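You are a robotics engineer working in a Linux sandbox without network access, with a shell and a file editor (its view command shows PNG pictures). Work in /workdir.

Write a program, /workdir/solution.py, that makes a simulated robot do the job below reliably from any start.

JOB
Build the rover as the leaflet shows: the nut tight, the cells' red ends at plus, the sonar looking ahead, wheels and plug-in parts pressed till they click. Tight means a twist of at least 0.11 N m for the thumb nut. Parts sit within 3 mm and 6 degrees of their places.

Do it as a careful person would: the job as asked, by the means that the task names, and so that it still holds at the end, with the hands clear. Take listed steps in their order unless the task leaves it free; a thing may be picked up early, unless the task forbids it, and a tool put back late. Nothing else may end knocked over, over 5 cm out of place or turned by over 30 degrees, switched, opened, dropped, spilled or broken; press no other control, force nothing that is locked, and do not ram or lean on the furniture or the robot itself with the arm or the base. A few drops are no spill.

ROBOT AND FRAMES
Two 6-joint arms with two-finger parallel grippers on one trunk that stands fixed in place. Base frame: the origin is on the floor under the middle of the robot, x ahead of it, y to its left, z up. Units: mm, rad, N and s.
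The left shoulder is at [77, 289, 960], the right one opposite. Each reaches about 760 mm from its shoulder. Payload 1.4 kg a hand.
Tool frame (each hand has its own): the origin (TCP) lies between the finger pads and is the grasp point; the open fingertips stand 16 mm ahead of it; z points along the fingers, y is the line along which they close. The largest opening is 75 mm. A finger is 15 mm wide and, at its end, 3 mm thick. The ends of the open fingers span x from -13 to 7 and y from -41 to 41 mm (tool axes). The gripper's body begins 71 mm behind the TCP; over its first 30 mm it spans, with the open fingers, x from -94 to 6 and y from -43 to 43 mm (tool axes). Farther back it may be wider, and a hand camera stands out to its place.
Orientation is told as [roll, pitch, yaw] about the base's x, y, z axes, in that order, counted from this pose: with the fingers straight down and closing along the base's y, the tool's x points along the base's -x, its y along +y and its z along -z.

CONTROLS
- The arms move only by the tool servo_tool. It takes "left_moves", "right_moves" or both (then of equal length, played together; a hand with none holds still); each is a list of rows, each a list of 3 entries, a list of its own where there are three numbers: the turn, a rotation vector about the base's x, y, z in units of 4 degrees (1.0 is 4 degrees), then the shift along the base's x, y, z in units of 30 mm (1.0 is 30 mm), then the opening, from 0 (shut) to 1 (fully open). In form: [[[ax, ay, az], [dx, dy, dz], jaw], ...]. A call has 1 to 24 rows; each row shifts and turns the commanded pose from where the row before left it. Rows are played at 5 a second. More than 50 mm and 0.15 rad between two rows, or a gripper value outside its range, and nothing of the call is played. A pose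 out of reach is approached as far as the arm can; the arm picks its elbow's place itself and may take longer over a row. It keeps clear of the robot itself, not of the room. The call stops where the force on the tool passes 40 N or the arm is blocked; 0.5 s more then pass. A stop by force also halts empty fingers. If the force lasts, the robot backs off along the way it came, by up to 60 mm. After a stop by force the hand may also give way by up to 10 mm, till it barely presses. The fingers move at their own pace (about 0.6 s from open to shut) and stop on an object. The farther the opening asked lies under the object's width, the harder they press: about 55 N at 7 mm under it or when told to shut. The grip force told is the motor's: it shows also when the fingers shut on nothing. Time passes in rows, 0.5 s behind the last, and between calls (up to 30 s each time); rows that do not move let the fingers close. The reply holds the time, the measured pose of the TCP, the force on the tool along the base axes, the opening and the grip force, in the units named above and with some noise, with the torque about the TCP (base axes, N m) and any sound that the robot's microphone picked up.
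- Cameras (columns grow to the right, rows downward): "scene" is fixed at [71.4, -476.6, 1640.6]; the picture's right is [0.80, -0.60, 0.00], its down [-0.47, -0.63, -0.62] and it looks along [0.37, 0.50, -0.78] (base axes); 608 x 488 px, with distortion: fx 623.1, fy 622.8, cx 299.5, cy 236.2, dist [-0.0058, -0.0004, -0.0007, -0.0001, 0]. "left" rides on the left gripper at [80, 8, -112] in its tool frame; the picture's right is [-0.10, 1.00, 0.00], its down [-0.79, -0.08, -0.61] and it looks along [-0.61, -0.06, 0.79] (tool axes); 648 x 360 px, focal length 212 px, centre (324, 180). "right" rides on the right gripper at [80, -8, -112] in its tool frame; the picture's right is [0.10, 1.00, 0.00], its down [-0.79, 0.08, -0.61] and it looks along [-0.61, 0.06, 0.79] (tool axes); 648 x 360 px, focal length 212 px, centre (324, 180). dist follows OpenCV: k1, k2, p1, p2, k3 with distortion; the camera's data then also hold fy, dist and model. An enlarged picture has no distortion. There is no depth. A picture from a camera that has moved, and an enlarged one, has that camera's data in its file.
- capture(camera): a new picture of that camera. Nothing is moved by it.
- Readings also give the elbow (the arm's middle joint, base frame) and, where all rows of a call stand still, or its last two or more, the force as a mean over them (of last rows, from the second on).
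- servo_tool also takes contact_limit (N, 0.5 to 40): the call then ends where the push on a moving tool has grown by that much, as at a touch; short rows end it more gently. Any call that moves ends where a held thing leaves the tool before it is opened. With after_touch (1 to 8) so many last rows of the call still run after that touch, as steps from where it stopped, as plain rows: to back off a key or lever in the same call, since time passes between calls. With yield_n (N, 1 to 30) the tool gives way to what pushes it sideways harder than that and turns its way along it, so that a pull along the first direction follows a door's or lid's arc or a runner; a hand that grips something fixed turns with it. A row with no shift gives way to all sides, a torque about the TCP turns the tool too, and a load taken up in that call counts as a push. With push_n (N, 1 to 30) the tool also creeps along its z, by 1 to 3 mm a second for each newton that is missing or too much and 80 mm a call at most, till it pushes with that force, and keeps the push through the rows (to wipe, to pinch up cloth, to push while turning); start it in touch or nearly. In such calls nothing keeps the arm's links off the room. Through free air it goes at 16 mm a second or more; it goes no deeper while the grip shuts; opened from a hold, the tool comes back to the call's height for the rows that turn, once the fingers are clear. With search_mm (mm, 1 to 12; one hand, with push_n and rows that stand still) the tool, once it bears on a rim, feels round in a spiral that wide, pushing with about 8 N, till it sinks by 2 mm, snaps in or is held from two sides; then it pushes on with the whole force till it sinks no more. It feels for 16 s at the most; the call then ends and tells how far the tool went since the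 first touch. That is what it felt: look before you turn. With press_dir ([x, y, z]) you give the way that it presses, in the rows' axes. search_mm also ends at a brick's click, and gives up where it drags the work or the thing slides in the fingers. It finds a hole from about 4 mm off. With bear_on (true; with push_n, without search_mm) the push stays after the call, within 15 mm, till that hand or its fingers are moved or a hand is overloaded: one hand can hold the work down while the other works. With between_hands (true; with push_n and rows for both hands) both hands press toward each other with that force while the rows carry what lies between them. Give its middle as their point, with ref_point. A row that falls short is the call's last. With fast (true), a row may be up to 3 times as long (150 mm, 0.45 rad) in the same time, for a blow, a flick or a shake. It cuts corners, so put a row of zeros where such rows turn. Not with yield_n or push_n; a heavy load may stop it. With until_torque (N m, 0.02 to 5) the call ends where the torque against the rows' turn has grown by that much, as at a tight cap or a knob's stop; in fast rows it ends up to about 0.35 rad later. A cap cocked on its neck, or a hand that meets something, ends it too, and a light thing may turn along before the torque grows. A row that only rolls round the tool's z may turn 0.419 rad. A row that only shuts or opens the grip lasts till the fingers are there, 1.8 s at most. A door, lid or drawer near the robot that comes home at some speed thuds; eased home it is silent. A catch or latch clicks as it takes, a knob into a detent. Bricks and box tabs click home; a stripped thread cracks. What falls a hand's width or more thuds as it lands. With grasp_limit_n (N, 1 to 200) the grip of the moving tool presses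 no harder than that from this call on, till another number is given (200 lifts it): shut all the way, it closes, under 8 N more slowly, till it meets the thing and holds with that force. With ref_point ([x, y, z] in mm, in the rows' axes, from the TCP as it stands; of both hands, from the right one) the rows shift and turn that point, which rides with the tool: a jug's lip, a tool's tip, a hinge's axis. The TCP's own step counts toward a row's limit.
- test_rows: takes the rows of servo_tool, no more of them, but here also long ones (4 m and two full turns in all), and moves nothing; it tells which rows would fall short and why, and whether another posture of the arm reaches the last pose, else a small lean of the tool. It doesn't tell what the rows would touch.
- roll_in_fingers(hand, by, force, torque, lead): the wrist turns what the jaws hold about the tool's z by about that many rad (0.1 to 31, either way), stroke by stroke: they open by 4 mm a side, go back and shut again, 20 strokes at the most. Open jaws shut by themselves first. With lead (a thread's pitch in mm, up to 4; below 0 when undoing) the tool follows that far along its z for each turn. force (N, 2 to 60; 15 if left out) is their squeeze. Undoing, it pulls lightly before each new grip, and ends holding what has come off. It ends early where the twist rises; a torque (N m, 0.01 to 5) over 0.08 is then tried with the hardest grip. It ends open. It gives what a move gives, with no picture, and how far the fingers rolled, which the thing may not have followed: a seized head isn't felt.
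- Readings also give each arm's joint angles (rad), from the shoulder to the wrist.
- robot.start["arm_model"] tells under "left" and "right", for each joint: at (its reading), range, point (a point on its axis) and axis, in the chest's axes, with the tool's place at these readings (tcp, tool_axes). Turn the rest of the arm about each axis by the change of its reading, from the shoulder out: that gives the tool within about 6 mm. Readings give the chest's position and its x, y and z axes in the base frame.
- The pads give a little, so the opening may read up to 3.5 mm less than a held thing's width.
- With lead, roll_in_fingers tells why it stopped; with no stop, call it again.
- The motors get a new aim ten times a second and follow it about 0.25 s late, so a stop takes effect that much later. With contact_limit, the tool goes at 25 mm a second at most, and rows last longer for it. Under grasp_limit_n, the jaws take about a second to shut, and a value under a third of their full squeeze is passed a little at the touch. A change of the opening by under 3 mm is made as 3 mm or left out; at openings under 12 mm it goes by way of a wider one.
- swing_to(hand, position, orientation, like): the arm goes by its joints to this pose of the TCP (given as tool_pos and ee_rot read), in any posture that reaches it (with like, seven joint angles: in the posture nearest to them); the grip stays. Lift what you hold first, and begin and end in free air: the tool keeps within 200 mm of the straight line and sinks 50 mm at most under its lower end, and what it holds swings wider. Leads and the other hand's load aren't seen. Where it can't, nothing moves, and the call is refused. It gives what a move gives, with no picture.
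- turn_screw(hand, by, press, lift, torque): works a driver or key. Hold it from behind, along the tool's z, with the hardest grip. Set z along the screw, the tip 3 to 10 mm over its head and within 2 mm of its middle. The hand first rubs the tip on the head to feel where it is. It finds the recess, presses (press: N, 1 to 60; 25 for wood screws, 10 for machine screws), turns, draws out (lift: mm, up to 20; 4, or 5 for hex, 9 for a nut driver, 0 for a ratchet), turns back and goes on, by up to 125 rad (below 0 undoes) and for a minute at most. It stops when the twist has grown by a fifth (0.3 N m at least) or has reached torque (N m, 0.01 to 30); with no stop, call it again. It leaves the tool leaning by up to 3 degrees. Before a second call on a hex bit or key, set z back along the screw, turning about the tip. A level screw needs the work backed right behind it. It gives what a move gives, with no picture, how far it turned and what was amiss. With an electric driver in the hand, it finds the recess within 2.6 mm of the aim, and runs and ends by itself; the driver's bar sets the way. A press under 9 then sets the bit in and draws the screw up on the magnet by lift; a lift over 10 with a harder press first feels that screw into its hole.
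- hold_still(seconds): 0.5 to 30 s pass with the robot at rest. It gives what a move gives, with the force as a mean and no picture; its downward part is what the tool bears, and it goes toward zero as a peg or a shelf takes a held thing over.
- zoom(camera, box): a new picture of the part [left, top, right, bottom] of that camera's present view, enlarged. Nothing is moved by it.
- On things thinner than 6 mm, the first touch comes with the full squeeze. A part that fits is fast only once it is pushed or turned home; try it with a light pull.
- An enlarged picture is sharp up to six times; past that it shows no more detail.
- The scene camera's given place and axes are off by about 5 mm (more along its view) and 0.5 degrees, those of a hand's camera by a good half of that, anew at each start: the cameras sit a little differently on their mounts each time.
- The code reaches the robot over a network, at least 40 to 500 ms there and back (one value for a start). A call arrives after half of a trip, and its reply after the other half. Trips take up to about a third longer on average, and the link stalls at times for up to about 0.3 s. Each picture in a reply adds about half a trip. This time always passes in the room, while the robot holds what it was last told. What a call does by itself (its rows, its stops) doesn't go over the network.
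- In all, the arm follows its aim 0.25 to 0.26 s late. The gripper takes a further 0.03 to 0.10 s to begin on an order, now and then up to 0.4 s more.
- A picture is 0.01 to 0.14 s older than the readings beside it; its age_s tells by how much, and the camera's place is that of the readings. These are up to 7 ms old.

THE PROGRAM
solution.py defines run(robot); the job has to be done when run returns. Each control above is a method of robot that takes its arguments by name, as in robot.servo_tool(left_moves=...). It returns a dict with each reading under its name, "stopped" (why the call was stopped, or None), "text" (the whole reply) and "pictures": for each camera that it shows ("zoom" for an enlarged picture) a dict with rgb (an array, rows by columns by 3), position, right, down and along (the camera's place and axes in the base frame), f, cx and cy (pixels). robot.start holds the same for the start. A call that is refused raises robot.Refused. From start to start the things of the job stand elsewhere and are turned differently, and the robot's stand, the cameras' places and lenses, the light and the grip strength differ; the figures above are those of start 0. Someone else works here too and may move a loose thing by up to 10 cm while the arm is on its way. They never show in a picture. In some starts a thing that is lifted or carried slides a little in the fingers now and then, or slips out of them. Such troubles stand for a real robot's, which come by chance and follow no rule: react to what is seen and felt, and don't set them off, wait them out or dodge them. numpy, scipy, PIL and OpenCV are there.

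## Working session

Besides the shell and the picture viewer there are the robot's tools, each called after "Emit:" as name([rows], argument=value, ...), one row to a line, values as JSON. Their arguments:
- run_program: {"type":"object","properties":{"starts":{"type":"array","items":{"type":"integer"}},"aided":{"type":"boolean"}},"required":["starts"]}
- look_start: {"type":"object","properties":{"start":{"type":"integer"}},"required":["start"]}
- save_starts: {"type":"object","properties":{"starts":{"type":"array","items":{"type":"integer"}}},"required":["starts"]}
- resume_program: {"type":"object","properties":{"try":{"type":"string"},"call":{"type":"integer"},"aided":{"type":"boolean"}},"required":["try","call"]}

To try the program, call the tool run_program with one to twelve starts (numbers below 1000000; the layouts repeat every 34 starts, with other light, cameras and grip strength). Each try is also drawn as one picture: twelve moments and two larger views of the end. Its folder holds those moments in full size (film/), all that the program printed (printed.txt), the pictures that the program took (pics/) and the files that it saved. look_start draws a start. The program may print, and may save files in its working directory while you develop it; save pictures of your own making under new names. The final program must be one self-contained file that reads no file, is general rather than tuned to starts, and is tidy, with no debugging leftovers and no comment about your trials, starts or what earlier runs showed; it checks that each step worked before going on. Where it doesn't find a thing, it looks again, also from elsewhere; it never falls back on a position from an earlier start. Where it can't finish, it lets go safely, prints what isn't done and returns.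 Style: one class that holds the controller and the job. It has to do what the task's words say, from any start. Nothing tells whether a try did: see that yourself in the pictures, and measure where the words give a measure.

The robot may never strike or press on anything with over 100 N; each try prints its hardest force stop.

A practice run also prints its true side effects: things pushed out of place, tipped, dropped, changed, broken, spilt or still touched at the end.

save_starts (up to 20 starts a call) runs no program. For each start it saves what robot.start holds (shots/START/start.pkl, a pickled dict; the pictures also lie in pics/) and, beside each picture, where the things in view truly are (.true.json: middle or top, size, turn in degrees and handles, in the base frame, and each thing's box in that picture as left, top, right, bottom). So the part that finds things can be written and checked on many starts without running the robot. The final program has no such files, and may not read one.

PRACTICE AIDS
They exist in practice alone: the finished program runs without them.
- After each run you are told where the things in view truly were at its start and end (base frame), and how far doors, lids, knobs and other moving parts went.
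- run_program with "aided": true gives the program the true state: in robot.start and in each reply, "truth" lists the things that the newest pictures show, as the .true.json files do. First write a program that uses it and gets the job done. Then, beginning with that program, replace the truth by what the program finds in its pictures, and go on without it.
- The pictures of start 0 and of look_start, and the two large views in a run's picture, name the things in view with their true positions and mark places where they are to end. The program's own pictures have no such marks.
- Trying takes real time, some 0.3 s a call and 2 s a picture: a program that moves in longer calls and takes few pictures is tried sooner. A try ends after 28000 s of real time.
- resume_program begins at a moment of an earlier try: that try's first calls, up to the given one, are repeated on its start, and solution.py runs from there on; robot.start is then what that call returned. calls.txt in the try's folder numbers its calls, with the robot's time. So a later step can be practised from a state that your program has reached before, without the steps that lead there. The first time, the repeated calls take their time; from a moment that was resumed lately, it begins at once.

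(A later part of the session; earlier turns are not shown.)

```bash
cd /workdir; cat src/c_models.py src/k_job.py
```

```text
# ---------------------------------------------------------------- the kit

DECK, AXLE, PEG, FRONT, MIDDLE, CELL_ROWS = 12.0, 69.5, 109.5, -106.5, -65.5, (19.5, -22.5)
BOARD = 6.0


def chassis_solids():
    """The chassis: x toward the plus marks, y toward the tail, z up from the table."""
    solids = [(plate(100, 245, 8.3, DECK - 4, DECK), "deck"),
              (lathe([(2.5, DECK), (2.5, 49.5), (1, 52)], (0, AXLE, 0), sides=12), "unsure"),
              (lathe([(3, DECK), (3, 20.5), (1.5, 23)], (0, PEG, 0), sides=12), "unsure")]
    rims = socket((-20, MIDDLE), 44.6, 28.6, 5) + socket((31, MIDDLE), 18.6, 24.6, 5) + socket((0, FRONT), 36.6, 12.6, 6)
    for s in (-1, 1):
        rims += socket((27 * s, AXLE), 38.6, 20.6, 5.5) + socket((37 * s, FRONT), 14.6, 14.6, 7.5)
        for y in CELL_ROWS:
            rims += [wall((24 * s, y), 1, inner, 7.8, 10.4) for inner in (-9.3, 9.3)]
            solids.append((wall((0, y), 0, 33.2 * s, 14, 14), "unsure"))
            solids.append((block((10.6, 14, 0.1), (42.9 * s, y, DECK)), "red" if s > 0 else "black"))
    return solids + [(rim, "rim") for rim in rims]


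def wall(centre, axis, inner, length, height):
    """A wall on the deck whose face, with a lead-in at its top, lies at inner along the axis from the centre."""
    section = [(0, 0), (3, 0), (3, height), (1.5, height), (0, height - 2)]
    points = np.array([(inner + np.sign(inner) * d, s * length / 2, z) for d, z in section for s in (-1, 1)])
    return points[:, [axis, 1 - axis, 2]] + (*centre, DECK)


def socket(centre, width, length, height):
    return [wall(centre, axis, s * inner / 2, other + 6, height)
            for axis, inner, other in ((0, width, length), (1, length, width)) for s in (-1, 1)]


def spins(axis, count):
    return [turn(axis, 360 * k / count) for k in range(count)]


def part_kind(name, solids, size, paint, seats, alike, rests, rim=0.0, grips=(1,), table_grips=(0, 1, 2), depth=6.0,
              round_about=None, travel=None, bite=2.3, push=0, likeness=0.5, lean=25):
    """A kind of part, with z up when it is mounted and its origin in the middle of the box that the fingers take.

    alike are the turns that leave it the same, rests the axes that can be up when it lies on the table, and rim is
    how far its seat reaches up its sides. It is held along one of grips for mounting, else along one of table_grips,
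    with the fingertips up to depth past its middle, and clicks home under a push of about so many newtons.
    """
    return SimpleNamespace(name=name, shape=shape(solids, 0.6), size=np.array(size, float), paint=paint, seats=seats,
                           alike=alike, rests=rests, rim=rim, grips=grips, table_grips=table_grips, depth=depth,
                           round_about=round_about, travel=travel or rim, bite=bite, push=push, likeness=likeness, lean=lean)


CHASSIS = shape(chassis_solids())
WHEEL_FRAME = SimpleNamespace(bodies=[block((26, 52, 16))])
HALF_TURN = turn(Z, 180)

MOTOR = part_kind(
    "gear motor",
    [(block((24, 20, 20), (-7, 0, 0), 2), "steel"), (block((14, 20, 20), (12, 0, 0), 1), "gold"),
     (lathe([(3.8, 19), (3.8, 24.7)], axis=0, sides=16), "steel"),
     (lathe([(1.9, 24.7), (1.9, 35.5), (1, 37)], axis=0, sides=16), "steel")],
    (38, 20, 20), "gold", [frame((27, AXLE, 22)), frame((-27, AXLE, 22), HALF_TURN)], spins(X, 4), (Z, X),
    rim=5.5, table_grips=(1, 2), likeness=0.36)
CLAMP = part_kind(
    "motor clamp",
    [(plate(58, 27, 2.2, -2.65, 6.45), "red"), (lathe([(2.9, -2.7), (2.9, 6.5)], sides=16), "black")]
    + [(block((13.7, 3, 3.8), (x, y, -4.55)), "red") for x in (-20, 20) for y in (-12, 12)],
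    (58, 27, 12.9), "red", [frame((0, AXLE, 34.65))], spins(Z, 2), (Z, Y, -Z, X), depth=3, travel=20, bite=5)
NUT = part_kind(
    "thumb nut",
    [(lathe([(9.8, -3), (9.8, 7)]), "sky"), (lathe([(6.3, -7), (6.3, -3)]), "sky"),
     (lathe([(2.6, -7.05), (2.6, 7.05)], sides=16), "black")],
    (19.6, 19.6, 14), "sky", [frame((0, AXLE, 48.1))], spins(Z, 24), (Z, Y, -Z), table_grips=(0, 1), depth=3,
    round_about=2, travel=11, bite=4.2, lean=1)
WHEEL = part_kind(
    "wheel",
    [(lathe([(21.5, -7.9), (21.5, 7.9)], axis=0, sides=48), "black"),
     (lathe([(15.45, -8.2), (15.45, 8.2)], axis=0), "cream"), (lathe([(2.3, -8.25), (2.3, 8.25)], axis=0, sides=16), "black")],
    (16, 43, 43), "black", [frame((59.6, AXLE, 22)), frame((-59.6, AXLE, 22), HALF_TURN)],
    [spin @ flip for spin in spins(X, 24) for flip in spins(Z, 2)], (Z, X), round_about=0, travel=12, bite=3.2,
    push=28)
CELL = part_kind(
    "cell",
    [(lathe([(8.9, -32.5), (8.9, 19.6)], axis=0), "green"), (lathe([(8.9, 19.6), (8.9, 31.5)], axis=0), "red"),
     (lathe([(4, 31.5), (4, 32.5)], axis=0, sides=16), "steel")],
    (65, 18, 18), "green", [frame((0, y, 21)) for y in CELL_ROWS], spins(X, 24), (Z, X, -X), depth=5,
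    round_about=0, travel=14, push=16)
CONTROLLER = part_kind(
    "controller", [(block((44, 28, 16), bevel=1.8), "blue")],
    (44, 28, 16), "blue", [frame((-20, MIDDLE, 20))], spins(Z, 2), (Z, Y, X, -Z), rim=5, grips=(0, 1), push=26)
RADIO = part_kind(
    "radio", [(block((18, 24, 16), bevel=1.8), "purple")],
    (18, 24, 16), "purple", [frame((31, MIDDLE, 20))], spins(Z, 2), (Z, Y, X, -Z), rim=5, grips=(0, 1), push=24)
SENSOR = part_kind(
    "line sensor", [(block((14, 14, 26), bevel=1.8), "black")],
    (14, 14, 26), "black", [frame((x, FRONT, 25)) for x in (37, -37)], spins(Z, 4), (Y, Z, -Z), rim=7.5,
    depth=3, push=26)
LAMP = part_kind(
    "tail lamp",
    [(lathe([(7.8, -17.5), (7.8, -5.6)]), "black"),
     (lathe([(7.8, -5.6), (7.8, 10.3), (6.25, 14.15), (5.4, 15.6), (1, 17.5)]), "orange")],
    (15.6, 15.6, 35), "orange", [frame((0, PEG, 29.5))], spins(Z, 24), (Y, Z), depth=3, round_about=2, travel=11,
    bite=4.2, push=18)
SONAR = part_kind(
    "sonar",
    [(block((36, 12, 28), bevel=1.7), "cream")]
    + [(lathe(profile, (x, 0, 4.8), axis=1, sides=24), paint) for x in (-9, 9)
       for profile, paint in (([(6.7, -14.5), (7.4, -13.8), (7.4, -6)], "steel"), ([(5.8, -14.55), (5.8, -7)], "black"))],
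    (36, 12, 28), "cream", [frame((0, FRONT, 26))], spins(Z, 1), (Y, Z, -Y, -Z, X, -X), rim=6, grips=(0,),
    table_grips=(0, 2), depth=1, push=26, likeness=0.43)
LEAFLET_ORDER = (MOTOR, CLAMP, NUT, WHEEL, CELL, CONTROLLER, RADIO, SENSOR, LAMP, SONAR)
SEARCH_ORDER = (CELL, WHEEL, MOTOR, CLAMP, CONTROLLER, RADIO, NUT, LAMP, SONAR, SENSOR)

# ---------------------------------------------------------------- the hand

TIP = np.array([-0.5, 0, 15.6])
HAND_SPHERES = np.array([(-5, 0, 2, 20), (-20, 0, -32, 34), (-44, 0, -125, 36), (88, 0, -122, 24), (45, 0, -125, 20)]
                        + [(x, y, -80, 34) for x in (-17, -72) for y in (-25, 25)])


@functools.lru_cache(maxsize=32)
def finger_shape(opening):
    """The fingers as the hand's camera sees them, in the tool's frame."""
    solids = []
    for s in (-1, 1):
        cuts = [[(x, s * (opening / 2 + y), z) for x in (5.5, back) for y in (inner, outer)]
                for z, back, inner, outer in ((15.6, -6.6, 0.17, 2.9), (-11, -26.5, 0.17, 7.6), (-44, -75, 7.2, 21.3),
                                              (-52, -60, 7.2, 27))]
        solids += [(np.array(cuts[k] + cuts[k + 1]), paint) for k, paint in enumerate(("finger", "finger", "unsure"))]
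    return shape(solids + [(block((104, opening + 60, 40), (-42, 0, -72)), "unsure")])


@functools.lru_cache(maxsize=64)
def hand_points(opening):
    """Points on the fingers' ends, and on the rest of the hand with its camera."""
    def section(z, count):
        back, outer = (np.interp(-z, (-15.6, 11, 44, 60), values) for values in ((-6.6, -26.5, -50, -94), (2.9, 7.6, 21, 26)))
        return [(x, s * (opening / 2 + y), z) for x in np.linspace(back, 5.5, count) for y in (0, outer) for s in (-1, 1)]
    ends = [point for z in (15.6, 11, 6, 0, -7) for point in section(z, 4)]
    rest = [point for z, count in ((-18, 3), (-31, 4), (-44, 4), (-52, 5)) for point in section(z, count)]
    half = max(45, opening / 2 + 26)
    rest += [(x, y, z) for x in np.linspace(-95, 7, 7) for y in np.linspace(-half, half, 7) for z in (-61, -100)]
    rest += [(x, y, z) for x in (76, 100) for y in (-20, 0, 20) for z in (-108, -135)]
    rest += [(x, 0, -125) for x in (15, 35, 55)]
    return np.array(ends), np.array(rest)

    # ------------------------------------------------------------ the job

    def tell_ends(self, part):
        """Find the top of a line sensor by its label, and that of the sonar by how high its eyes sit."""
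        axes, twin = part.pose[:3, :3], frame(axes=turn(Y, 180))
        arm = self.look_from(part.pose[:3, 3], 140, 400, lambda ways: np.minimum(np.abs(ways @ axes[:, 2]), 0.8)
                             - (part.kind is SONAR) * 0.6 * ways @ axes[:, 1])
        pic = self.photo(arm, part.pose[:3, 3], 70)
        if not self.see_part(pic, part, 4, 8):
            part.pose = part.pose @ twin
            if not self.see_part(pic, part, 4, 8):
                self.lose(part, "is not where it was")
        local = inverse(pic.pose) @ part.pose
        if part.kind is SENSOR:
            end, steps = np.sign(inverse(local)[2, 3]), np.linspace(-4, 4, 9)
            face = carry(local, [[(x, y, 13 * end) for x in steps] for y in steps])
            dark, bright = np.percentile(colours_at(pic.rgb, pixels(pic, face)).mean(axis=-1), (15, 90))
            marks, part.ends_told = (end * (bright - 1.5 * dark - 10), 0), True
        else:
            marks = [fit(pic, SONAR.shape, pose, self.scenery(pic, part), None, spread(0.5, 1), (1.0, 0.7)).metal
                     for pose in (local, local @ twin)]
            part.ends_told = abs(axes[2, 2]) > 0.7
        self.tell("ends", part, pic, marks)
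        if marks[1] > marks[0]:
            part.pose = part.pose @ twin

    def mount_part(self, part):
        """Bring a part to a free seat of its kind, by way of as many new grips as it needs."""
        taken = [other.seat[:3, 3] for other in self.parts if other.seat is not None]
        seats = [seat for seat in part.kind.seats if not any(np.allclose(seat[:3, 3], place, atol=1) for place in taken)]
        if part.kind is WHEEL:
            seats = [seat @ frame(axes=turn(X, degrees)) for seat in seats for degrees in (0, -15, 15)]
        for _ in range(7):
            if part.kind in (SENSOR, SONAR) and not part.ends_told:
                self.tell_ends(part)
            if not (move := self.plan(part, seats)):
                self.lose(part, "cannot be taken as it was seen to lie")
            self.tell("plan", part, move)
            self.take(part, move)
            if move.seating:
                return self.seat(part, move)
            self.put_down(part, move)
        raise Setback(f"the {part.kind.name} cannot be brought to its seat")

    def search(self):
        """Look for the missing parts from many places, beginning where the last one was lost."""
        middle = self.chassis[:3, 3]
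        near = middle if self.lost_at is None else np.r_[self.lost_at[:2], self.table()]
        places = [np.array([x, y, self.table()]) for x in (340, 480, 620) for y in range(-450, 451, 180)]
        for place in [near, middle] * 2 + sorted(places, key=lambda place: np.linalg.norm(place - near)):
            slant = Z + 0.5 * unit(self.random.normal(size=3))
            arm = self.look_from(place, 240, 520, lambda ways: ways @ slant)
            self.scan(arm, self.lost_at is not None)
            if self.missing() and self.lost_at is not None and np.linalg.norm(place - middle) < 130:
                self.gather_strays(arm)
            if not self.missing():
                break
        self.chart()
        if self.missing():
            self.lost_at = near
            raise Setback(f"a {self.missing()[0].name} is nowhere to be seen")

    def recover(self):
        """After a setback: get the hands free and clear, and see where the chassis is."""
        self.relax(*self.arms)
        for arm in self.arms:
            if arm.load and (arm.load.seat is not None or self.width(arm) < arm.load.width - 4):
                if arm.load.seat is None:
                    self.check_load(arm)
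                self.let_go(arm, arm.load.width + 8)
            elif self.tool(arm)[2, 3] < self.table() + 70:
                if not arm.load and self.width(arm) > arm.opening + 5:
                    self.grip(arm, self.width(arm) + 9)
                self.lift(arm, 45)
        for arm in self.arms:
            if arm.load:
                self.set_aside(arm)
        try:
            self.sight_chassis(self.look_down(self.chassis[:3, 3]), self.chassis[:3, 3], 8, 3, 220)
        except Setback:
            self.find_chassis()

    def get_ready(self):
        """Find the chassis, learn how each arm errs, and survey the table."""
        for arm in self.arms:
            self.swing(arm, self.motors(arm))
        self.find_chassis()
        for arm in self.arms:
            self.overlook(arm, 420, self.chassis[1, 3] + np.sign(arm.root[1]) * 200)
            if not (self.learn_mount(arm) and self.calibrate(arm)):
                raise Setback(f"the {arm.side} camera does not show the chassis well")
        self.survey()
        self.ready = True

    def next_step(self):
        """What is to be done next in the leaflet's order, as words and a call; None once the rover is built."""
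        if not self.ready:
            return "find the parts", self.get_ready
        if self.missing():
            return f"find the {self.missing()[0].name}", self.search
        if self.awkwardness(self.chassis[None])[0] > self.bearable:
            return "bring the chassis within reach", self.station
        for kind in LEAFLET_ORDER:
            parts = [part for part in self.parts if part.kind is kind]
            proud = [part for part in parts if part.seat is not None and not part.fast]
            loose = [part for part in parts if part.seat is None]
            if proud and kind not in (NUT, WHEEL):
                return f"press the {kind.name} home", functools.partial(self.press_home, proud[0])
            if loose:
                return f"mount the {kind.name}", functools.partial(self.mount_part, min(loose, key=lambda part: part.pose[0, 3]))
            if proud and kind is NUT:
                return "tighten the thumb nut", functools.partial(self.tighten, proud[0])
            if proud:
                return "press the wheels home", functools.partial(self.squeeze_wheels, parts)
        return None

    def build(self):
        """Work through the leaflet. After a setback the step is tried anew, with the chassis put right if it fails again."""
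        setbacks, patience, shaken = collections.Counter(), 36, False
        while step := self.next_step():
            words, call = step
            self.heard, self.tries = "", setbacks[words]
            held_fast = [part for part in self.parts if part.fast and part.kind.push]
            if self.tries > 6 or not patience:
                break
            try:
                if shaken and self.ready:
                    self.recover()
                else:
                    self.tell("step", words)
                    call()
                    del setbacks[words]
                shaken = False
            except Setback as setback:
                print(f"Setback ({words}): {setback}.")
                self.tell("setback", setback)
                setbacks[words], patience, shaken = self.tries + 1, patience - 1, True
                if self.tries % 2:
                    self.bearable = -1.0
            for part in held_fast if "pop" in self.heard else ():
                part.fast = False
        self.retire()
        print(f"Not done: {step[0]}, and what follows that in the leaflet." if step else "The rover is built.")

    def retire(self):
        """Let go of what is held, and draw both arms back."""
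        for arm in self.arms:
            for action in (self.set_aside,) * bool(arm.load) + (lambda arm: self.route(arm, arm.home, 2),):
                with contextlib.suppress(Setback):
                    action(arm)
```

```bash
cd /workdir; cat src/i_handle.py src/j_steps.py
```

```text
    # ------------------------------------------------------------ taking and putting

    def see_part(self, pic, part, mm, degrees):
        """Look for a part that lies within so many mm and degrees of where it was last seen, or failing that nearby."""
        flat, others = part.floor is not None, self.scenery(pic, part)
        guess = laid_flat(part.kind, part.pose, self.table() + part.floor) if flat else part.pose

        def sought(mm, degrees):
            return self.match(pic, part.kind.shape, guess, others, (mm, mm, 0.8 if flat else 2),
                              (0.5, 0.5, degrees) if flat else degrees, seek=2.5 * mm,
                              turns=10 * np.arange(-(degrees // 8), degrees // 8 + 1))

        seen = sought(mm, degrees)
        if seen.score < 0.7 and (moved := sought(12, 24)).score > max(seen.score + 0.12, part.kind.likeness):
            seen = moved
        self.tell("part", part, pic, seen, guess)
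        if seen.score > 0.75 * part.kind.likeness:
            part.pose = seen.pose
        return seen.score > 0.75 * part.kind.likeness

    def see_load(self, pic, doubt=0.12):
        """Find how the part sits between the fingers: as it was taken, unless a slide fits better by more than doubt.

        The picture tells little of a shift along the line of sight, so a slide is taken to be mostly downward.
        """
        part, across = pic.arm.load, pic.tool[:3, 1]
        pose = pic.tool @ part.taken

        def sought(way, mm, degrees):
            side = unit(np.cross(across, way))
            return self.match(pic, part.kind.shape, pose, self.scenery(pic, part), mm, (1, degrees, 1),
                              np.c_[side, across, np.cross(side, across)], seek=2 * max(mm))

        seen = sought(pose[:3, 3] - pic.pose[:3, 3], (0.8, 0.4, 0.25), 2)
        if seen.mark + doubt < 0.92 and (slid := sought(Z, (1.3, 0.4, 4), 10)).mark > max(seen.mark + doubt, part.kind.likeness):
            seen, part.taken = slid, inverse(pic.tool) @ slid.pose
            self.tell("slid", round(slid.score, 2), np.round(gap(pose, slid.pose) * (1, 1, 1, 57, 57, 57), 1))
        self.tell("load", part, pic, seen)
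        part.held = inverse(pic.tool) @ seen.pose if seen.score > 0.8 * part.kind.likeness else part.taken

    def eye_load(self, arm, **options):
        self.check_load(arm)
        self.see_load(self.photo(arm, carry(self.tool(arm), arm.load.held[:3, 3]), 50 + arm.load.kind.size.max()), **options)
        arm.load.taken = arm.load.held

    def take(self, part, move):
        arm, hold, kind = move.arm, move.hold, part.kind
        part.pose, arm.opening = frame(part.pose[:3, 3], move.start[:3, :3]), min(FULL_OPENING, hold.width + 12)

        def above(mm):
            return shifted(part.pose @ hold.pose, mm * Z)

        self.travel(arm, solve(arm, above(30))[0], 3)
        if not self.see_part(self.photo(arm, part.pose[:3, 3], 90), part, 4, 8):
            self.lose(part, "is not where it was")
        self.settle(arm, above(kind.depth + 4 + (kind.shape.corners @ upward(part.pose)).max()), 2.5, 6)
        self.settle(arm, above(0))
        if self.see_part(self.photo(arm, part.pose[:3, 3], 70), part, 1.5, 2):
            self.settle(arm, above(0))
        held = inverse(self.tool(arm)) @ part.pose
        across = held[:3, :3] @ hold.pose[:3, 1]
        part.taken = part.held = nudged(held, np.r_[-held[1, 3] * Y, np.cross(across, Y)])
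        self.grip(arm, 0, grasp_limit_n=200)
        self.tell("grip", part, hold.width, self.width(arm), gap(inverse(hold.pose), part.held))
        if not -4.5 < self.width(arm) - hold.width < 1.5:
            self.let_go(arm, hold.width + 12)
            self.lose(part, "was missed by the fingers")
        arm.load, part.width = part, self.width(arm)
        self.lift(arm, 40, 2)
        self.eye_load(arm)

    def let_go(self, arm, opening):
        self.grip(arm, opening)
        arm.load = None
        self.lift(arm, 45)

    def lose(self, part, how):
        self.parts.remove(part)
        self.lost_at = self.pose_of(part)[:3, 3]
        raise Setback(f"the {part.kind.name} {how}")

    def check_load(self, arm):
        if self.width(arm) < arm.load.width - 4:
            part, arm.load = arm.load, None
            part.pose = self.tool(arm) @ part.held
            self.lose(part, "slipped out of the fingers")

    def put_down(self, part, move):
        arm = move.arm
        self.travel(arm, solve(arm, shifted(move.goal @ inverse(part.held), 25 * Z))[0], 3)
        self.eye_load(arm)
        goal = move.goal @ inverse(part.held)
        self.settle(arm, shifted(goal, 4 * Z), 3, 3)
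        self.glide(arm, shifted(goal, -3 * Z), 2)
        self.push(arm, move.goal[:3, 3], [-Z, -2 * Z])
        self.relax(arm)
        part.pose, part.floor = move.goal, 0.0
        self.let_go(arm, part.width + 11)
        if not self.see_part(self.photo(arm, part.pose[:3, 3], 80), part, 3, 8):
            self.lose(part, "is not where it was put")

    def set_aside(self, arm):
        """Put a load down on the table much as it is held."""
        part = arm.load
        obstacles, pose = self.obstacles(part), self.tool(arm) @ part.held
        poses, costs = resting_poses(part.kind, upward(pose), self.free_spots(part, obstacles))
        poses = poses.reshape(-1, 4, 4)
        costs = costs.ravel() + self.costs(arm, poses @ inverse(part.held), part.width + 8, obstacles)
        if np.isinf(costs.min()):
            raise Setback(f"there is no room to put the {part.kind.name} down")
        self.put_down(part, SimpleNamespace(arm=arm, goal=poses[costs.argmin()]))

    def sight_load(self, arm, seat):
        """By how much the load misses a pose in the chassis's frame."""
        self.check_load(arm)
        self.see_load(self.sight_chassis(arm, carry(self.chassis, seat[:3, 3]), span=110))
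        miss = gap(seat, inverse(self.chassis) @ self.tool(arm) @ arm.load.held)
        self.tell("miss", arm.load, miss)
        return miss

    def line_up(self, arm, pose, ways, mm, along, **options):
        """Hold the load at a pose in the chassis's frame, by sight."""
        def measure():
            return np.kron(np.eye(2), self.chassis[:3, :3]) @ self.sight_load(arm, pose)

        return self.trim(arm, measure, arm.load.held[:3, 3], ways, mm, along, **options)

    def approach(self, arm, pose, ways, mm, along):
        self.glide(arm, shifted(self.chassis @ pose @ inverse(arm.load.held), 3 * Z), 6, 1)
        return self.line_up(arm, pose, ways, mm, along)

    def lower_in(self, arm, mouth):
        """Line the load up over the mouth of its seat, let it down by the shoulder alone, and wiggle it in."""
        point = carry(self.chassis, mouth[:3, 3])
        down = self.arc(arm, SHOULDER, point, -Z)
        if self.approach(arm, shifted(mouth, -4 * down @ self.chassis[:3, :3]), [down], 0.6, 2.2):
            self.sweep(arm, SHOULDER, 9, -Z)
            circle = [2 * turn(Z, degrees)[0] - 3 * Z for degrees in range(0, 600, 60)]
            self.push(arm, point, [-1.5 * Z, -3 * Z, *circle, -4 * Z])

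    def slide_on(self, arm, mouth):
        """Stand a wheel on the table, raise it from there to its shaft by the wrist, and sweep it on to that."""
        point, inward, axes = carry(self.chassis, mouth[:3, 3]), way_in(WHEEL, mouth), self.chassis[:3, :3]
        down, across = self.arc(arm, SHOULDER, point, -Z), self.arc(arm, HEADING, point, axes @ inward)
        start = shifted(mouth, 0.7 * inward + 0.2 * Z - 10 * across @ axes)
        self.approach(arm, shifted(start, -4 * down @ axes), [down, across], 1.2, 2.5)
        self.sweep(arm, SHOULDER, self.sight_load(arm, mouth)[2] + 4, -Z)
        # A new grip takes the wheel's pressure off the table.
        self.grip(arm, arm.load.width + 5)
        self.grip(arm, 0)
        self.eye_load(arm, doubt=-0.1)
        self.line_up(arm, start, [across], 0.3, 7, tries=6, wrist_only=True)
        miss = self.sight_load(arm, mouth)[:3]
        for _ in range(3):
            if miss @ inward < 0:
                self.sweep(arm, HEADING, 4 - miss @ inward / (across @ axes @ inward), across)
            else:
                side = np.cross(Z, axes @ inward)
                self.push(arm, point, [1.5 * axes @ inward + np.cos(a) * side + np.sin(a) * Z for a in range(10)] + [axes @ inward])
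            miss = self.sight_load(arm, mouth)[:3]
            if miss @ inward > 1.4:
                return self.glide(arm, shifted(self.tool(arm), (12.5 - miss @ inward) * axes @ inward), 2)
            if miss @ inward > -1 and np.linalg.norm(np.cross(miss, inward)) > 1.5:
                return

    def enter(self, arm, seat):
        """Bring the load into the mouth of its seat. Where it lands beside that, draw back and aim anew.

        Later aims differ mostly along the line of sight, in which the part's place in the fingers is least sure.
        """
        kind, drift, inward = arm.load.kind, np.zeros(3), way_in(arm.load.kind, seat)
        mouth = shifted(seat, -kind.travel * inward)
        self.sight_load(arm, mouth)
        sight = unit((mouth[:3, 3] - (inverse(self.chassis) @ self.tool(arm) @ self.mount(arm))[:3, 3]) * (inward == 0))
        for mm in (0, 0, 0.9, -0.9, 1.6, -1.6, 0.5, -0.5):
            (self.slide_on if kind is WHEEL else self.lower_in)(arm, shifted(mouth, mm * sight + drift))
            miss = self.sight_load(arm, mouth)[:3]
            self.tell("force", self.force(arm), self.chassis[:2, 3])
            if self.clicked() or (miss @ inward > kind.bite and np.linalg.norm(np.cross(miss, inward)) < 2.5):
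                return
            drift = (0.5 * drift - 0.3 * np.clip(miss - mm * sight, -2, 2) + self.random.normal(0, 0.25, 3)) * (inward == 0) * (1, 1, 0)
            self.relax(arm)
            self.glide(arm, shifted(self.tool(arm), -8 * self.chassis[:3, :3] @ inward), 4, 0)
        raise Setback(f"the {kind.name} does not go in")

    def push(self, arm, point, forces):
        """Add forces to the push at a point, one for each row."""
        self.send([(arm, self.command(arm) + self.pushing(arm, self.joints(arm), point, np.array(forces)))], 1)

    def bear(self, pushes, start, peak):
        """Raise the force of each push from start to a peak, and ease it off to one that can be kept up; gives that."""
        end = min(peak, *(push.lasting for push in pushes))
        ramp = np.r_[np.linspace(start, peak, int(abs(peak - start) / 3) + 2)[1:], [peak] * 3, np.linspace(peak, end, 4)[1:] if end < peak else []]
        self.send([(push.arm, push.base + np.outer(ramp, push.per_newton)) for push in pushes])
        self.tell("bear", peak, end, [round(np.linalg.norm(self.force(push.arm))) for push in pushes])
        return end

    def bear_till_snap(self, pushes, usual, beyond=0):
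        """Push harder step by step till there is a snap, and so much beyond; at most twice the usual force, if the arms can."""
        force, most = 4, min(2 * usual, *(push.most for push in pushes))
        with contextlib.suppress(Cramped):
            for peak in (*range(usual // 2, most, 3), most):
                force = self.bear(pushes, force, peak)
                if self.clicked():
                    return beyond and self.bear(pushes, force, min(peak + beyond, most))

    def loaded(self, arm, point, way):
        angles = self.joints(arm)
        most, lasting = self.strength(arm, angles, point, way)
        return SimpleNamespace(arm=arm, base=self.motors(arm), per_newton=self.pushing(arm, angles, point, way),
                               most=most, lasting=lasting)

    def press(self, arm, point, kind):
        """Push a part down at a point, till it clicks if it is one that does."""
        self.push(arm, point, [-2 * Z, -4 * Z])
        if kind.push and not self.clicked():
            self.bear_till_snap([self.loaded(arm, point, -Z)], kind.push)

    def relax(self, *arms):
        """Take the push off the hands, leaving them where they are."""
        self.send([(arm, np.linspace(self.command(arm), self.motors(arm), 7)[1:]) for arm in arms], 1)

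    def seat(self, part, move):
        """Put the load in its seat, and press it home unless it is one that takes both hands."""
        arm, kind = move.arm, part.kind
        seat = inverse(move.chassis) @ move.goal
        inward = way_in(kind, seat)
        above = shifted(seat, 14 * Z - (kind.travel + 5) * inward + (kind is WHEEL) * (16 * Z - 4 * inward))
        self.travel(arm, solve(arm, self.chassis @ above @ inverse(part.held))[0], 3)
        self.enter(arm, seat)
        home, part.seat = self.chassis @ seat, min(kind.seats, key=lambda listed: apart(listed, seat)[0])
        if kind not in (NUT, WHEEL):
            self.glide(arm, shifted(home @ inverse(part.held), -2 * Z), 3, 1)
            self.press(arm, home[:3, 3], kind)
        self.relax(arm)
        self.let_go(arm, part.width + 8)
        self.loosen_chassis(1, 0.5)
        part.fast = part.has_clicked = self.clicked() and kind.push > 0
        if not part.fast:
            self.inspect(part, self.sight_chassis(arm, home[:3, 3]))
            part.fast = kind in (MOTOR, CLAMP) and part.proud < 1.5

    def see_seated(self, pic, part):
        """Look for a part in its seat, and note how far it stands proud of that."""
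        kind, inward = part.kind, way_in(part.kind, part.seat)
        proud = 0 if part.fast else 4 if kind in (NUT, WHEEL) else 2
        seen = self.match(pic, kind.shape, self.chassis @ shifted(part.seat, -proud * inward), self.scenery(pic, part),
                          0.7 + (proud + 1) * np.abs(inward), 2.5, self.chassis[:3, :3], seek=3 + proud)
        miss = gap(part.seat, inverse(self.chassis) @ seen.pose)
        self.tell("inspect", part, pic, seen, miss)
        part.proud, seen.shown = -miss[:3] @ inward, seen.score > 0.8 * kind.likeness
        seen.seated = seen.shown and np.linalg.norm(np.cross(miss[:3], inward)) < 3.5 and -2.5 < part.proud < kind.travel - 1.5
        return seen

    def inspect(self, part, pic=None):
        """Make sure that a part is in its seat, looking from up to three sides."""
        for pic in (pic, None, None):
            seen = self.see_seated(pic or self.view_seat(part), part)
            if seen.seated:
                return
        if not seen.shown:
            self.lose(part, "is not in its seat")
        self.unseat(part, seen.pose, "is beside its seat")

    def view_seat(self, part, slant=0.7):
        """A picture of a part's seat from above, slanting to some side."""
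        place, best = self.pose_of(part)[:3, 3], Z + slant * unit(self.random.normal(size=3) * (1, 1, 0))
        return self.sight_chassis(self.look_from(place, 170, 350, lambda ways: ways @ best), place, 5, 2)

    def unseat(self, part, pose, how):
        part.pose, part.floor, part.seat, part.fast, part.has_clicked = pose, None, None, False, False
        raise Setback(f"the {part.kind.name} {how}")

    def tell(self, *args):
        pass

    # ------------------------------------------------------------ work for two hands

    def bracing(self, arm, points, obstacles, force):
        """Tool poses for shut fingers to press down with a force at one of the points, with their costs, best first."""
        turns = np.array(list(itertools.product(range(0, 360, 20), (0, 15, 30, 45, 55, 65), range(0, 360, 30))))
        axes = Rotation.from_euler("ZYZ", turns, degrees=True).as_matrix() @ DOWN
        tips = np.array([frame(point, a) for point in points for a in axes])
        costs = self.costs(arm, frame(12 * Z) @ tips @ frame(-TIP), 0, obstacles) + 3 * (1 + tips[:, 2, 2])
        best = np.argsort(costs)[:min(400, np.isfinite(costs).sum())]
        tools = tips[best] @ frame(-TIP)
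        most = self.strength(arm, solve(arm, tools)[0], tips[best, :3, 3], -Z)[0]
        costs = costs[best] + np.maximum(0, force - most) / 2 + self.whim(len(best))
        return tools[np.argsort(costs)], np.sort(costs)

    def plan_strokes(self, nut):
        """The arm that turns the nut, its poses on the chassis through a stroke, and the other arm's pose."""
        obstacles, best = self.obstacles(nut), (np.inf, None)
        ring = np.array([nut.seat @ frame((0, 0, -2), turn(Z, -a) @ DOWN) @ frame(-TIP) for a in range(0, 720, 10)])
        for arm in self.arms:
            other, costs = self.partner(arm), self.costs(arm, self.chassis @ ring, 36, obstacles)
            braces, brace_costs = self.bracing(other, carry(self.chassis, [(-20, MIDDLE, DECK), (0, FRONT, DECK + 6)]), obstacles, 18)
            angles = solve(arm, self.chassis @ ring)[0]
            rooms = np.array([clearance(other, solve(other, braces)[0], arm, at[None]) for at in angles[:36]] * 2)
            for first, count in itertools.product(range(36), (7, 10, 13, 16)):
                stroke = np.s_[first:first + count]
                room = rooms[stroke].min(axis=0)
                total = costs[stroke].max() + brace_costs + np.where(room > 25, np.maximum(0, 70 - room) / 15, np.inf) + 24 / count
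                if len(total) and total.min() < best[0]:
                    best = total.min(), (arm, ring[stroke], braces[total.argmin()])
                    self.facts = arm.side, count, round(total.min(), 1), round(room[total.argmin()])
        if best[1] is None:
            raise Setback("there is no room to turn the nut")
        return best[1]

    def hold_down(self, arm, goal):
        """Press the chassis on the table with shut fingers."""
        arm.opening, point = 0.0, carry(goal, TIP)
        self.travel(arm, solve(arm, shifted(goal, 35 * Z))[0], 2)
        self.settle(arm, shifted(goal, 10 * Z), 3, 5)
        self.glide(arm, shifted(goal, -8 * Z), 4, 1)
        self.push(arm, point, np.linspace(0, -min(15, 0.7 * self.loaded(arm, point, -Z).lasting) * Z, 7))

    def twist(self, arm):
        """The torque with which a hand turns clockwise, the friction of its wrist included."""
        return self.reading[arm.side + "_moment"][2]

    def nut_is_down(self, arm, nut):
        """Whether the nut may have reached its seat."""
        seen = self.see_seated(self.sight_chassis(arm, self.pose_of(nut)[:3, 3], 5, 2, 110), nut)
        return not seen.seated or nut.proud < 0.3

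    def stroke(self, arm, poses, firm):
        """Take the nut at the first of the poses and turn it through the others; gives the highest twist.

        A light grip slips before the thread can come to harm. A firm one goes in small steps, and ends once the nut is tight.
        """
        if np.greater(apart(self.tool(arm), self.chassis @ poses[0]), (9, 15)).any():
            self.lift(arm, 25)
            self.route(arm, solve(arm, shifted(self.chassis @ poses[0], 25 * Z))[0], 2)
        self.settle(arm, self.chassis @ poses[0], 1.5, 1.5)
        self.grip(arm, 0, grasp_limit_n=200 if firm else 10)
        shift = gap(self.chassis @ poses[0], self.tool(arm))[:3] * (1, 1, 0) - 2 * Z
        path, twist = solve(arm, np.array([shifted(self.chassis @ pose, shift) for pose in poses]))[0], 0
        for done in range(1, len(path)) if firm else [len(path) - 1]:
            self.follow(arm, path[done if firm else 1:done + 1], 1)
            twist = max(twist, self.twist(arm))
            if twist > TIGHT:
                break
        self.tell("twist", firm, done, round(twist, 2), self.width(arm), self.heard)
        self.grip(arm, 38)
        self.swing(arm, self.motors(arm))
        self.follow(arm, solve(arm, np.array([shifted(self.chassis @ pose, 2 * Z) for pose in poses[:done][::-1]]))[0], 2)
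        return twist

    def tighten(self, nut):
        """Run the nut down and tighten it with one hand, while the other keeps the chassis from turning along."""
        arm, poses, brace = self.plan_strokes(nut)
        other, twist, stiff = self.partner(arm), 0, 0
        self.hold_down(other, brace)
        arm.opening = 38.0
        self.route(arm, solve(arm, shifted(self.chassis @ poses[0], 25 * Z))[0], 2)
        for _ in range(360 // len(poses)):
            firm = self.nut_is_down(arm, nut) or twist > 0.1
            twist = self.stroke(arm, poses, firm)
            stiff += firm and twist > 0.17
            if tight := stiff > 2 or (firm and twist > TIGHT):
                break
        self.lift(arm, 45)
        self.relax(other)
        self.lift(other, 45)
        self.inspect(nut, self.sight_chassis(arm, self.pose_of(nut)[:3, 3], 5, 2, 110))
        nut.fast = tight and nut.proud < 1
        if not nut.fast:
            raise Setback("the nut is not tight")

    def together(self, paths):
        """Follow a path of true joint angles with each arm at the same time."""
        commands = [np.array(self.commands(arm, path)) for arm, path in zip(self.arms, paths)]
        rows = np.arange(max(map(len, commands)))
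        self.send([(arm, angles[np.minimum(rows, len(angles) - 1)]) for arm, angles in zip(self.arms, commands)], 2)

    def plan_squeeze(self, wheels):
        """For each arm, the wheel on its side and the tool's pose in that wheel's frame from which it pushes hardest."""
        obstacles, grips = self.obstacles(*wheels), []
        poses = np.array([frame(-5 * lean[:, 2], lean @ turn(Y, tilt) @ turn(Z, spin) @ DOWN) @ frame(-TIP)
                          for lean in (turn(X, a) for a in range(-30, 31, 10)) for tilt in range(30, 60, 5) for spin in (0, 180)])
        for arm, wheel in zip(self.arms, sorted(wheels, key=lambda wheel: -self.pose_of(wheel)[1, 3])):
            pose = self.pose_of(wheel) @ frame(wheel.proud * X)
            costs = np.maximum(*(self.costs(arm, pose @ frame(mm * X) @ poses, 54, obstacles) for mm in (0, 22)))
            if np.isinf(costs.min()):
                raise Setback("there is no room to press the wheels")
            most, lasting = self.strength(arm, solve(arm, pose @ poses)[0], pose[:3, 3], -pose[:3, 0])
            costs -= np.minimum(40, most) / 4 + lasting / 20 + self.whim(len(costs))
            grips.append((arm, wheel, poses[costs.argmin()]))
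        return grips

    def see_wheels(self, wheels):
        self.loosen_chassis(3, 2)
        for wheel in wheels:
            wheel.fast = False
            self.inspect(wheel, self.view_seat(wheel, 0))

    def squeeze_wheels(self, wheels):
        """Take a wheel in each hand and press both home at once, each hand holding against the other."""
        self.see_wheels(wheels)
        grips = self.plan_squeeze(wheels)

        def beside(wheel, hold, mm, up=0):
            return shifted(self.pose_of(wheel) @ frame((wheel.proud + mm) * X) @ hold, up * Z)

        def part_hands(mm, up):
            self.together([self.straight(arm, shifted(self.tool(arm), mm * self.pose_of(wheel)[:3, 0] + up * Z), 6)
                           for arm, wheel, _ in grips])

        self.route(self.arms[1], self.arms[1].home, 0)
        for arm, wheel, hold in grips:
            arm.opening = 58.0
            self.route(arm, solve(arm, beside(wheel, hold, 26, 40))[0], 3)
            self.settle(arm, beside(wheel, hold, 22), 2, 2)
            self.see_chassis(self.photo(arm, self.pose_of(wheel)[:3, 3], 170), 4, 1)
            self.glide(arm, beside(wheel, hold, 0, 1), 5)
            self.settle(arm, beside(wheel, hold, 0), 1.5, 2)
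        for arm in self.arms:
            arm.opening = 0.0
        self.send([(arm, []) for arm in self.arms], 6, grasp_limit_n=200)
        self.tell("gripped", [self.width(arm) for arm in self.arms])
        if all(abs(self.width(arm) - 42) < 2.5 for arm in self.arms):
            pushes = [self.loaded(arm, self.pose_of(wheel)[:3, 3], -self.pose_of(wheel)[:3, 0]) for arm, wheel, _ in grips]
            try:
                self.bear_till_snap(pushes, WHEEL.push, 8)
            finally:
                for wheel in wheels:
                    wheel.has_clicked |= self.clicked()
            for _ in range(2):
                self.relax(*self.arms)
            # A light pull draws out a wheel that has not clicked.
            part_hands(2, 0)
        for arm in self.arms:
            arm.opening = 58.0
        self.send([(arm, []) for arm in self.arms], 4)
        part_hands(25, 10)
        for arm in self.arms:
            self.lift(arm, 50)
        self.see_wheels(wheels)
        for wheel in wheels:
            wheel.fast = wheel.has_clicked and sum(wheel.proud for wheel in wheels) < 1.2
        if not all(wheel.fast for wheel in wheels):
            raise Setback("a wheel is not pressed home")

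    def press_home(self, part):
        """Press a part that stands proud of its seat with the fingertips."""
        self.inspect(part)
        top = self.pose_of(part)[:3, 3] + part.kind.size[2] / 2 * Z
        options = [(arm, *self.bracing(arm, [top], self.obstacles(), 1.35 * part.kind.push)) for arm in self.arms]
        options = [(costs[0], arm, tools[0]) for arm, tools, costs in options if len(tools)]
        if not options:
            raise Setback(f"there is no room to press the {part.kind.name}")
        _, arm, tool = min(options, key=lambda option: option[0])
        tool, arm.opening = inverse(self.chassis) @ tool, 5.0
        self.travel(arm, solve(arm, shifted(self.chassis @ tool, 30 * Z))[0], 3)
        self.sight_chassis(arm, top)
        self.settle(arm, shifted(self.chassis @ tool, (4 + max(0, part.proud)) * Z), 1, 2)
        self.sweep(arm, SHOULDER, 9, -Z)
        self.press(arm, top, part.kind)
        self.relax(arm)
        self.lift(arm, 45)
        if not self.clicked():
            self.inspect(part, self.sight_chassis(arm, top))
            if part.proud > 1.5 or (part.kind.push and not part.has_clicked):
                self.unseat(part, shifted(self.pose_of(part), 2 * Z), "does not go home")
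        part.fast = part.has_clicked = True
```

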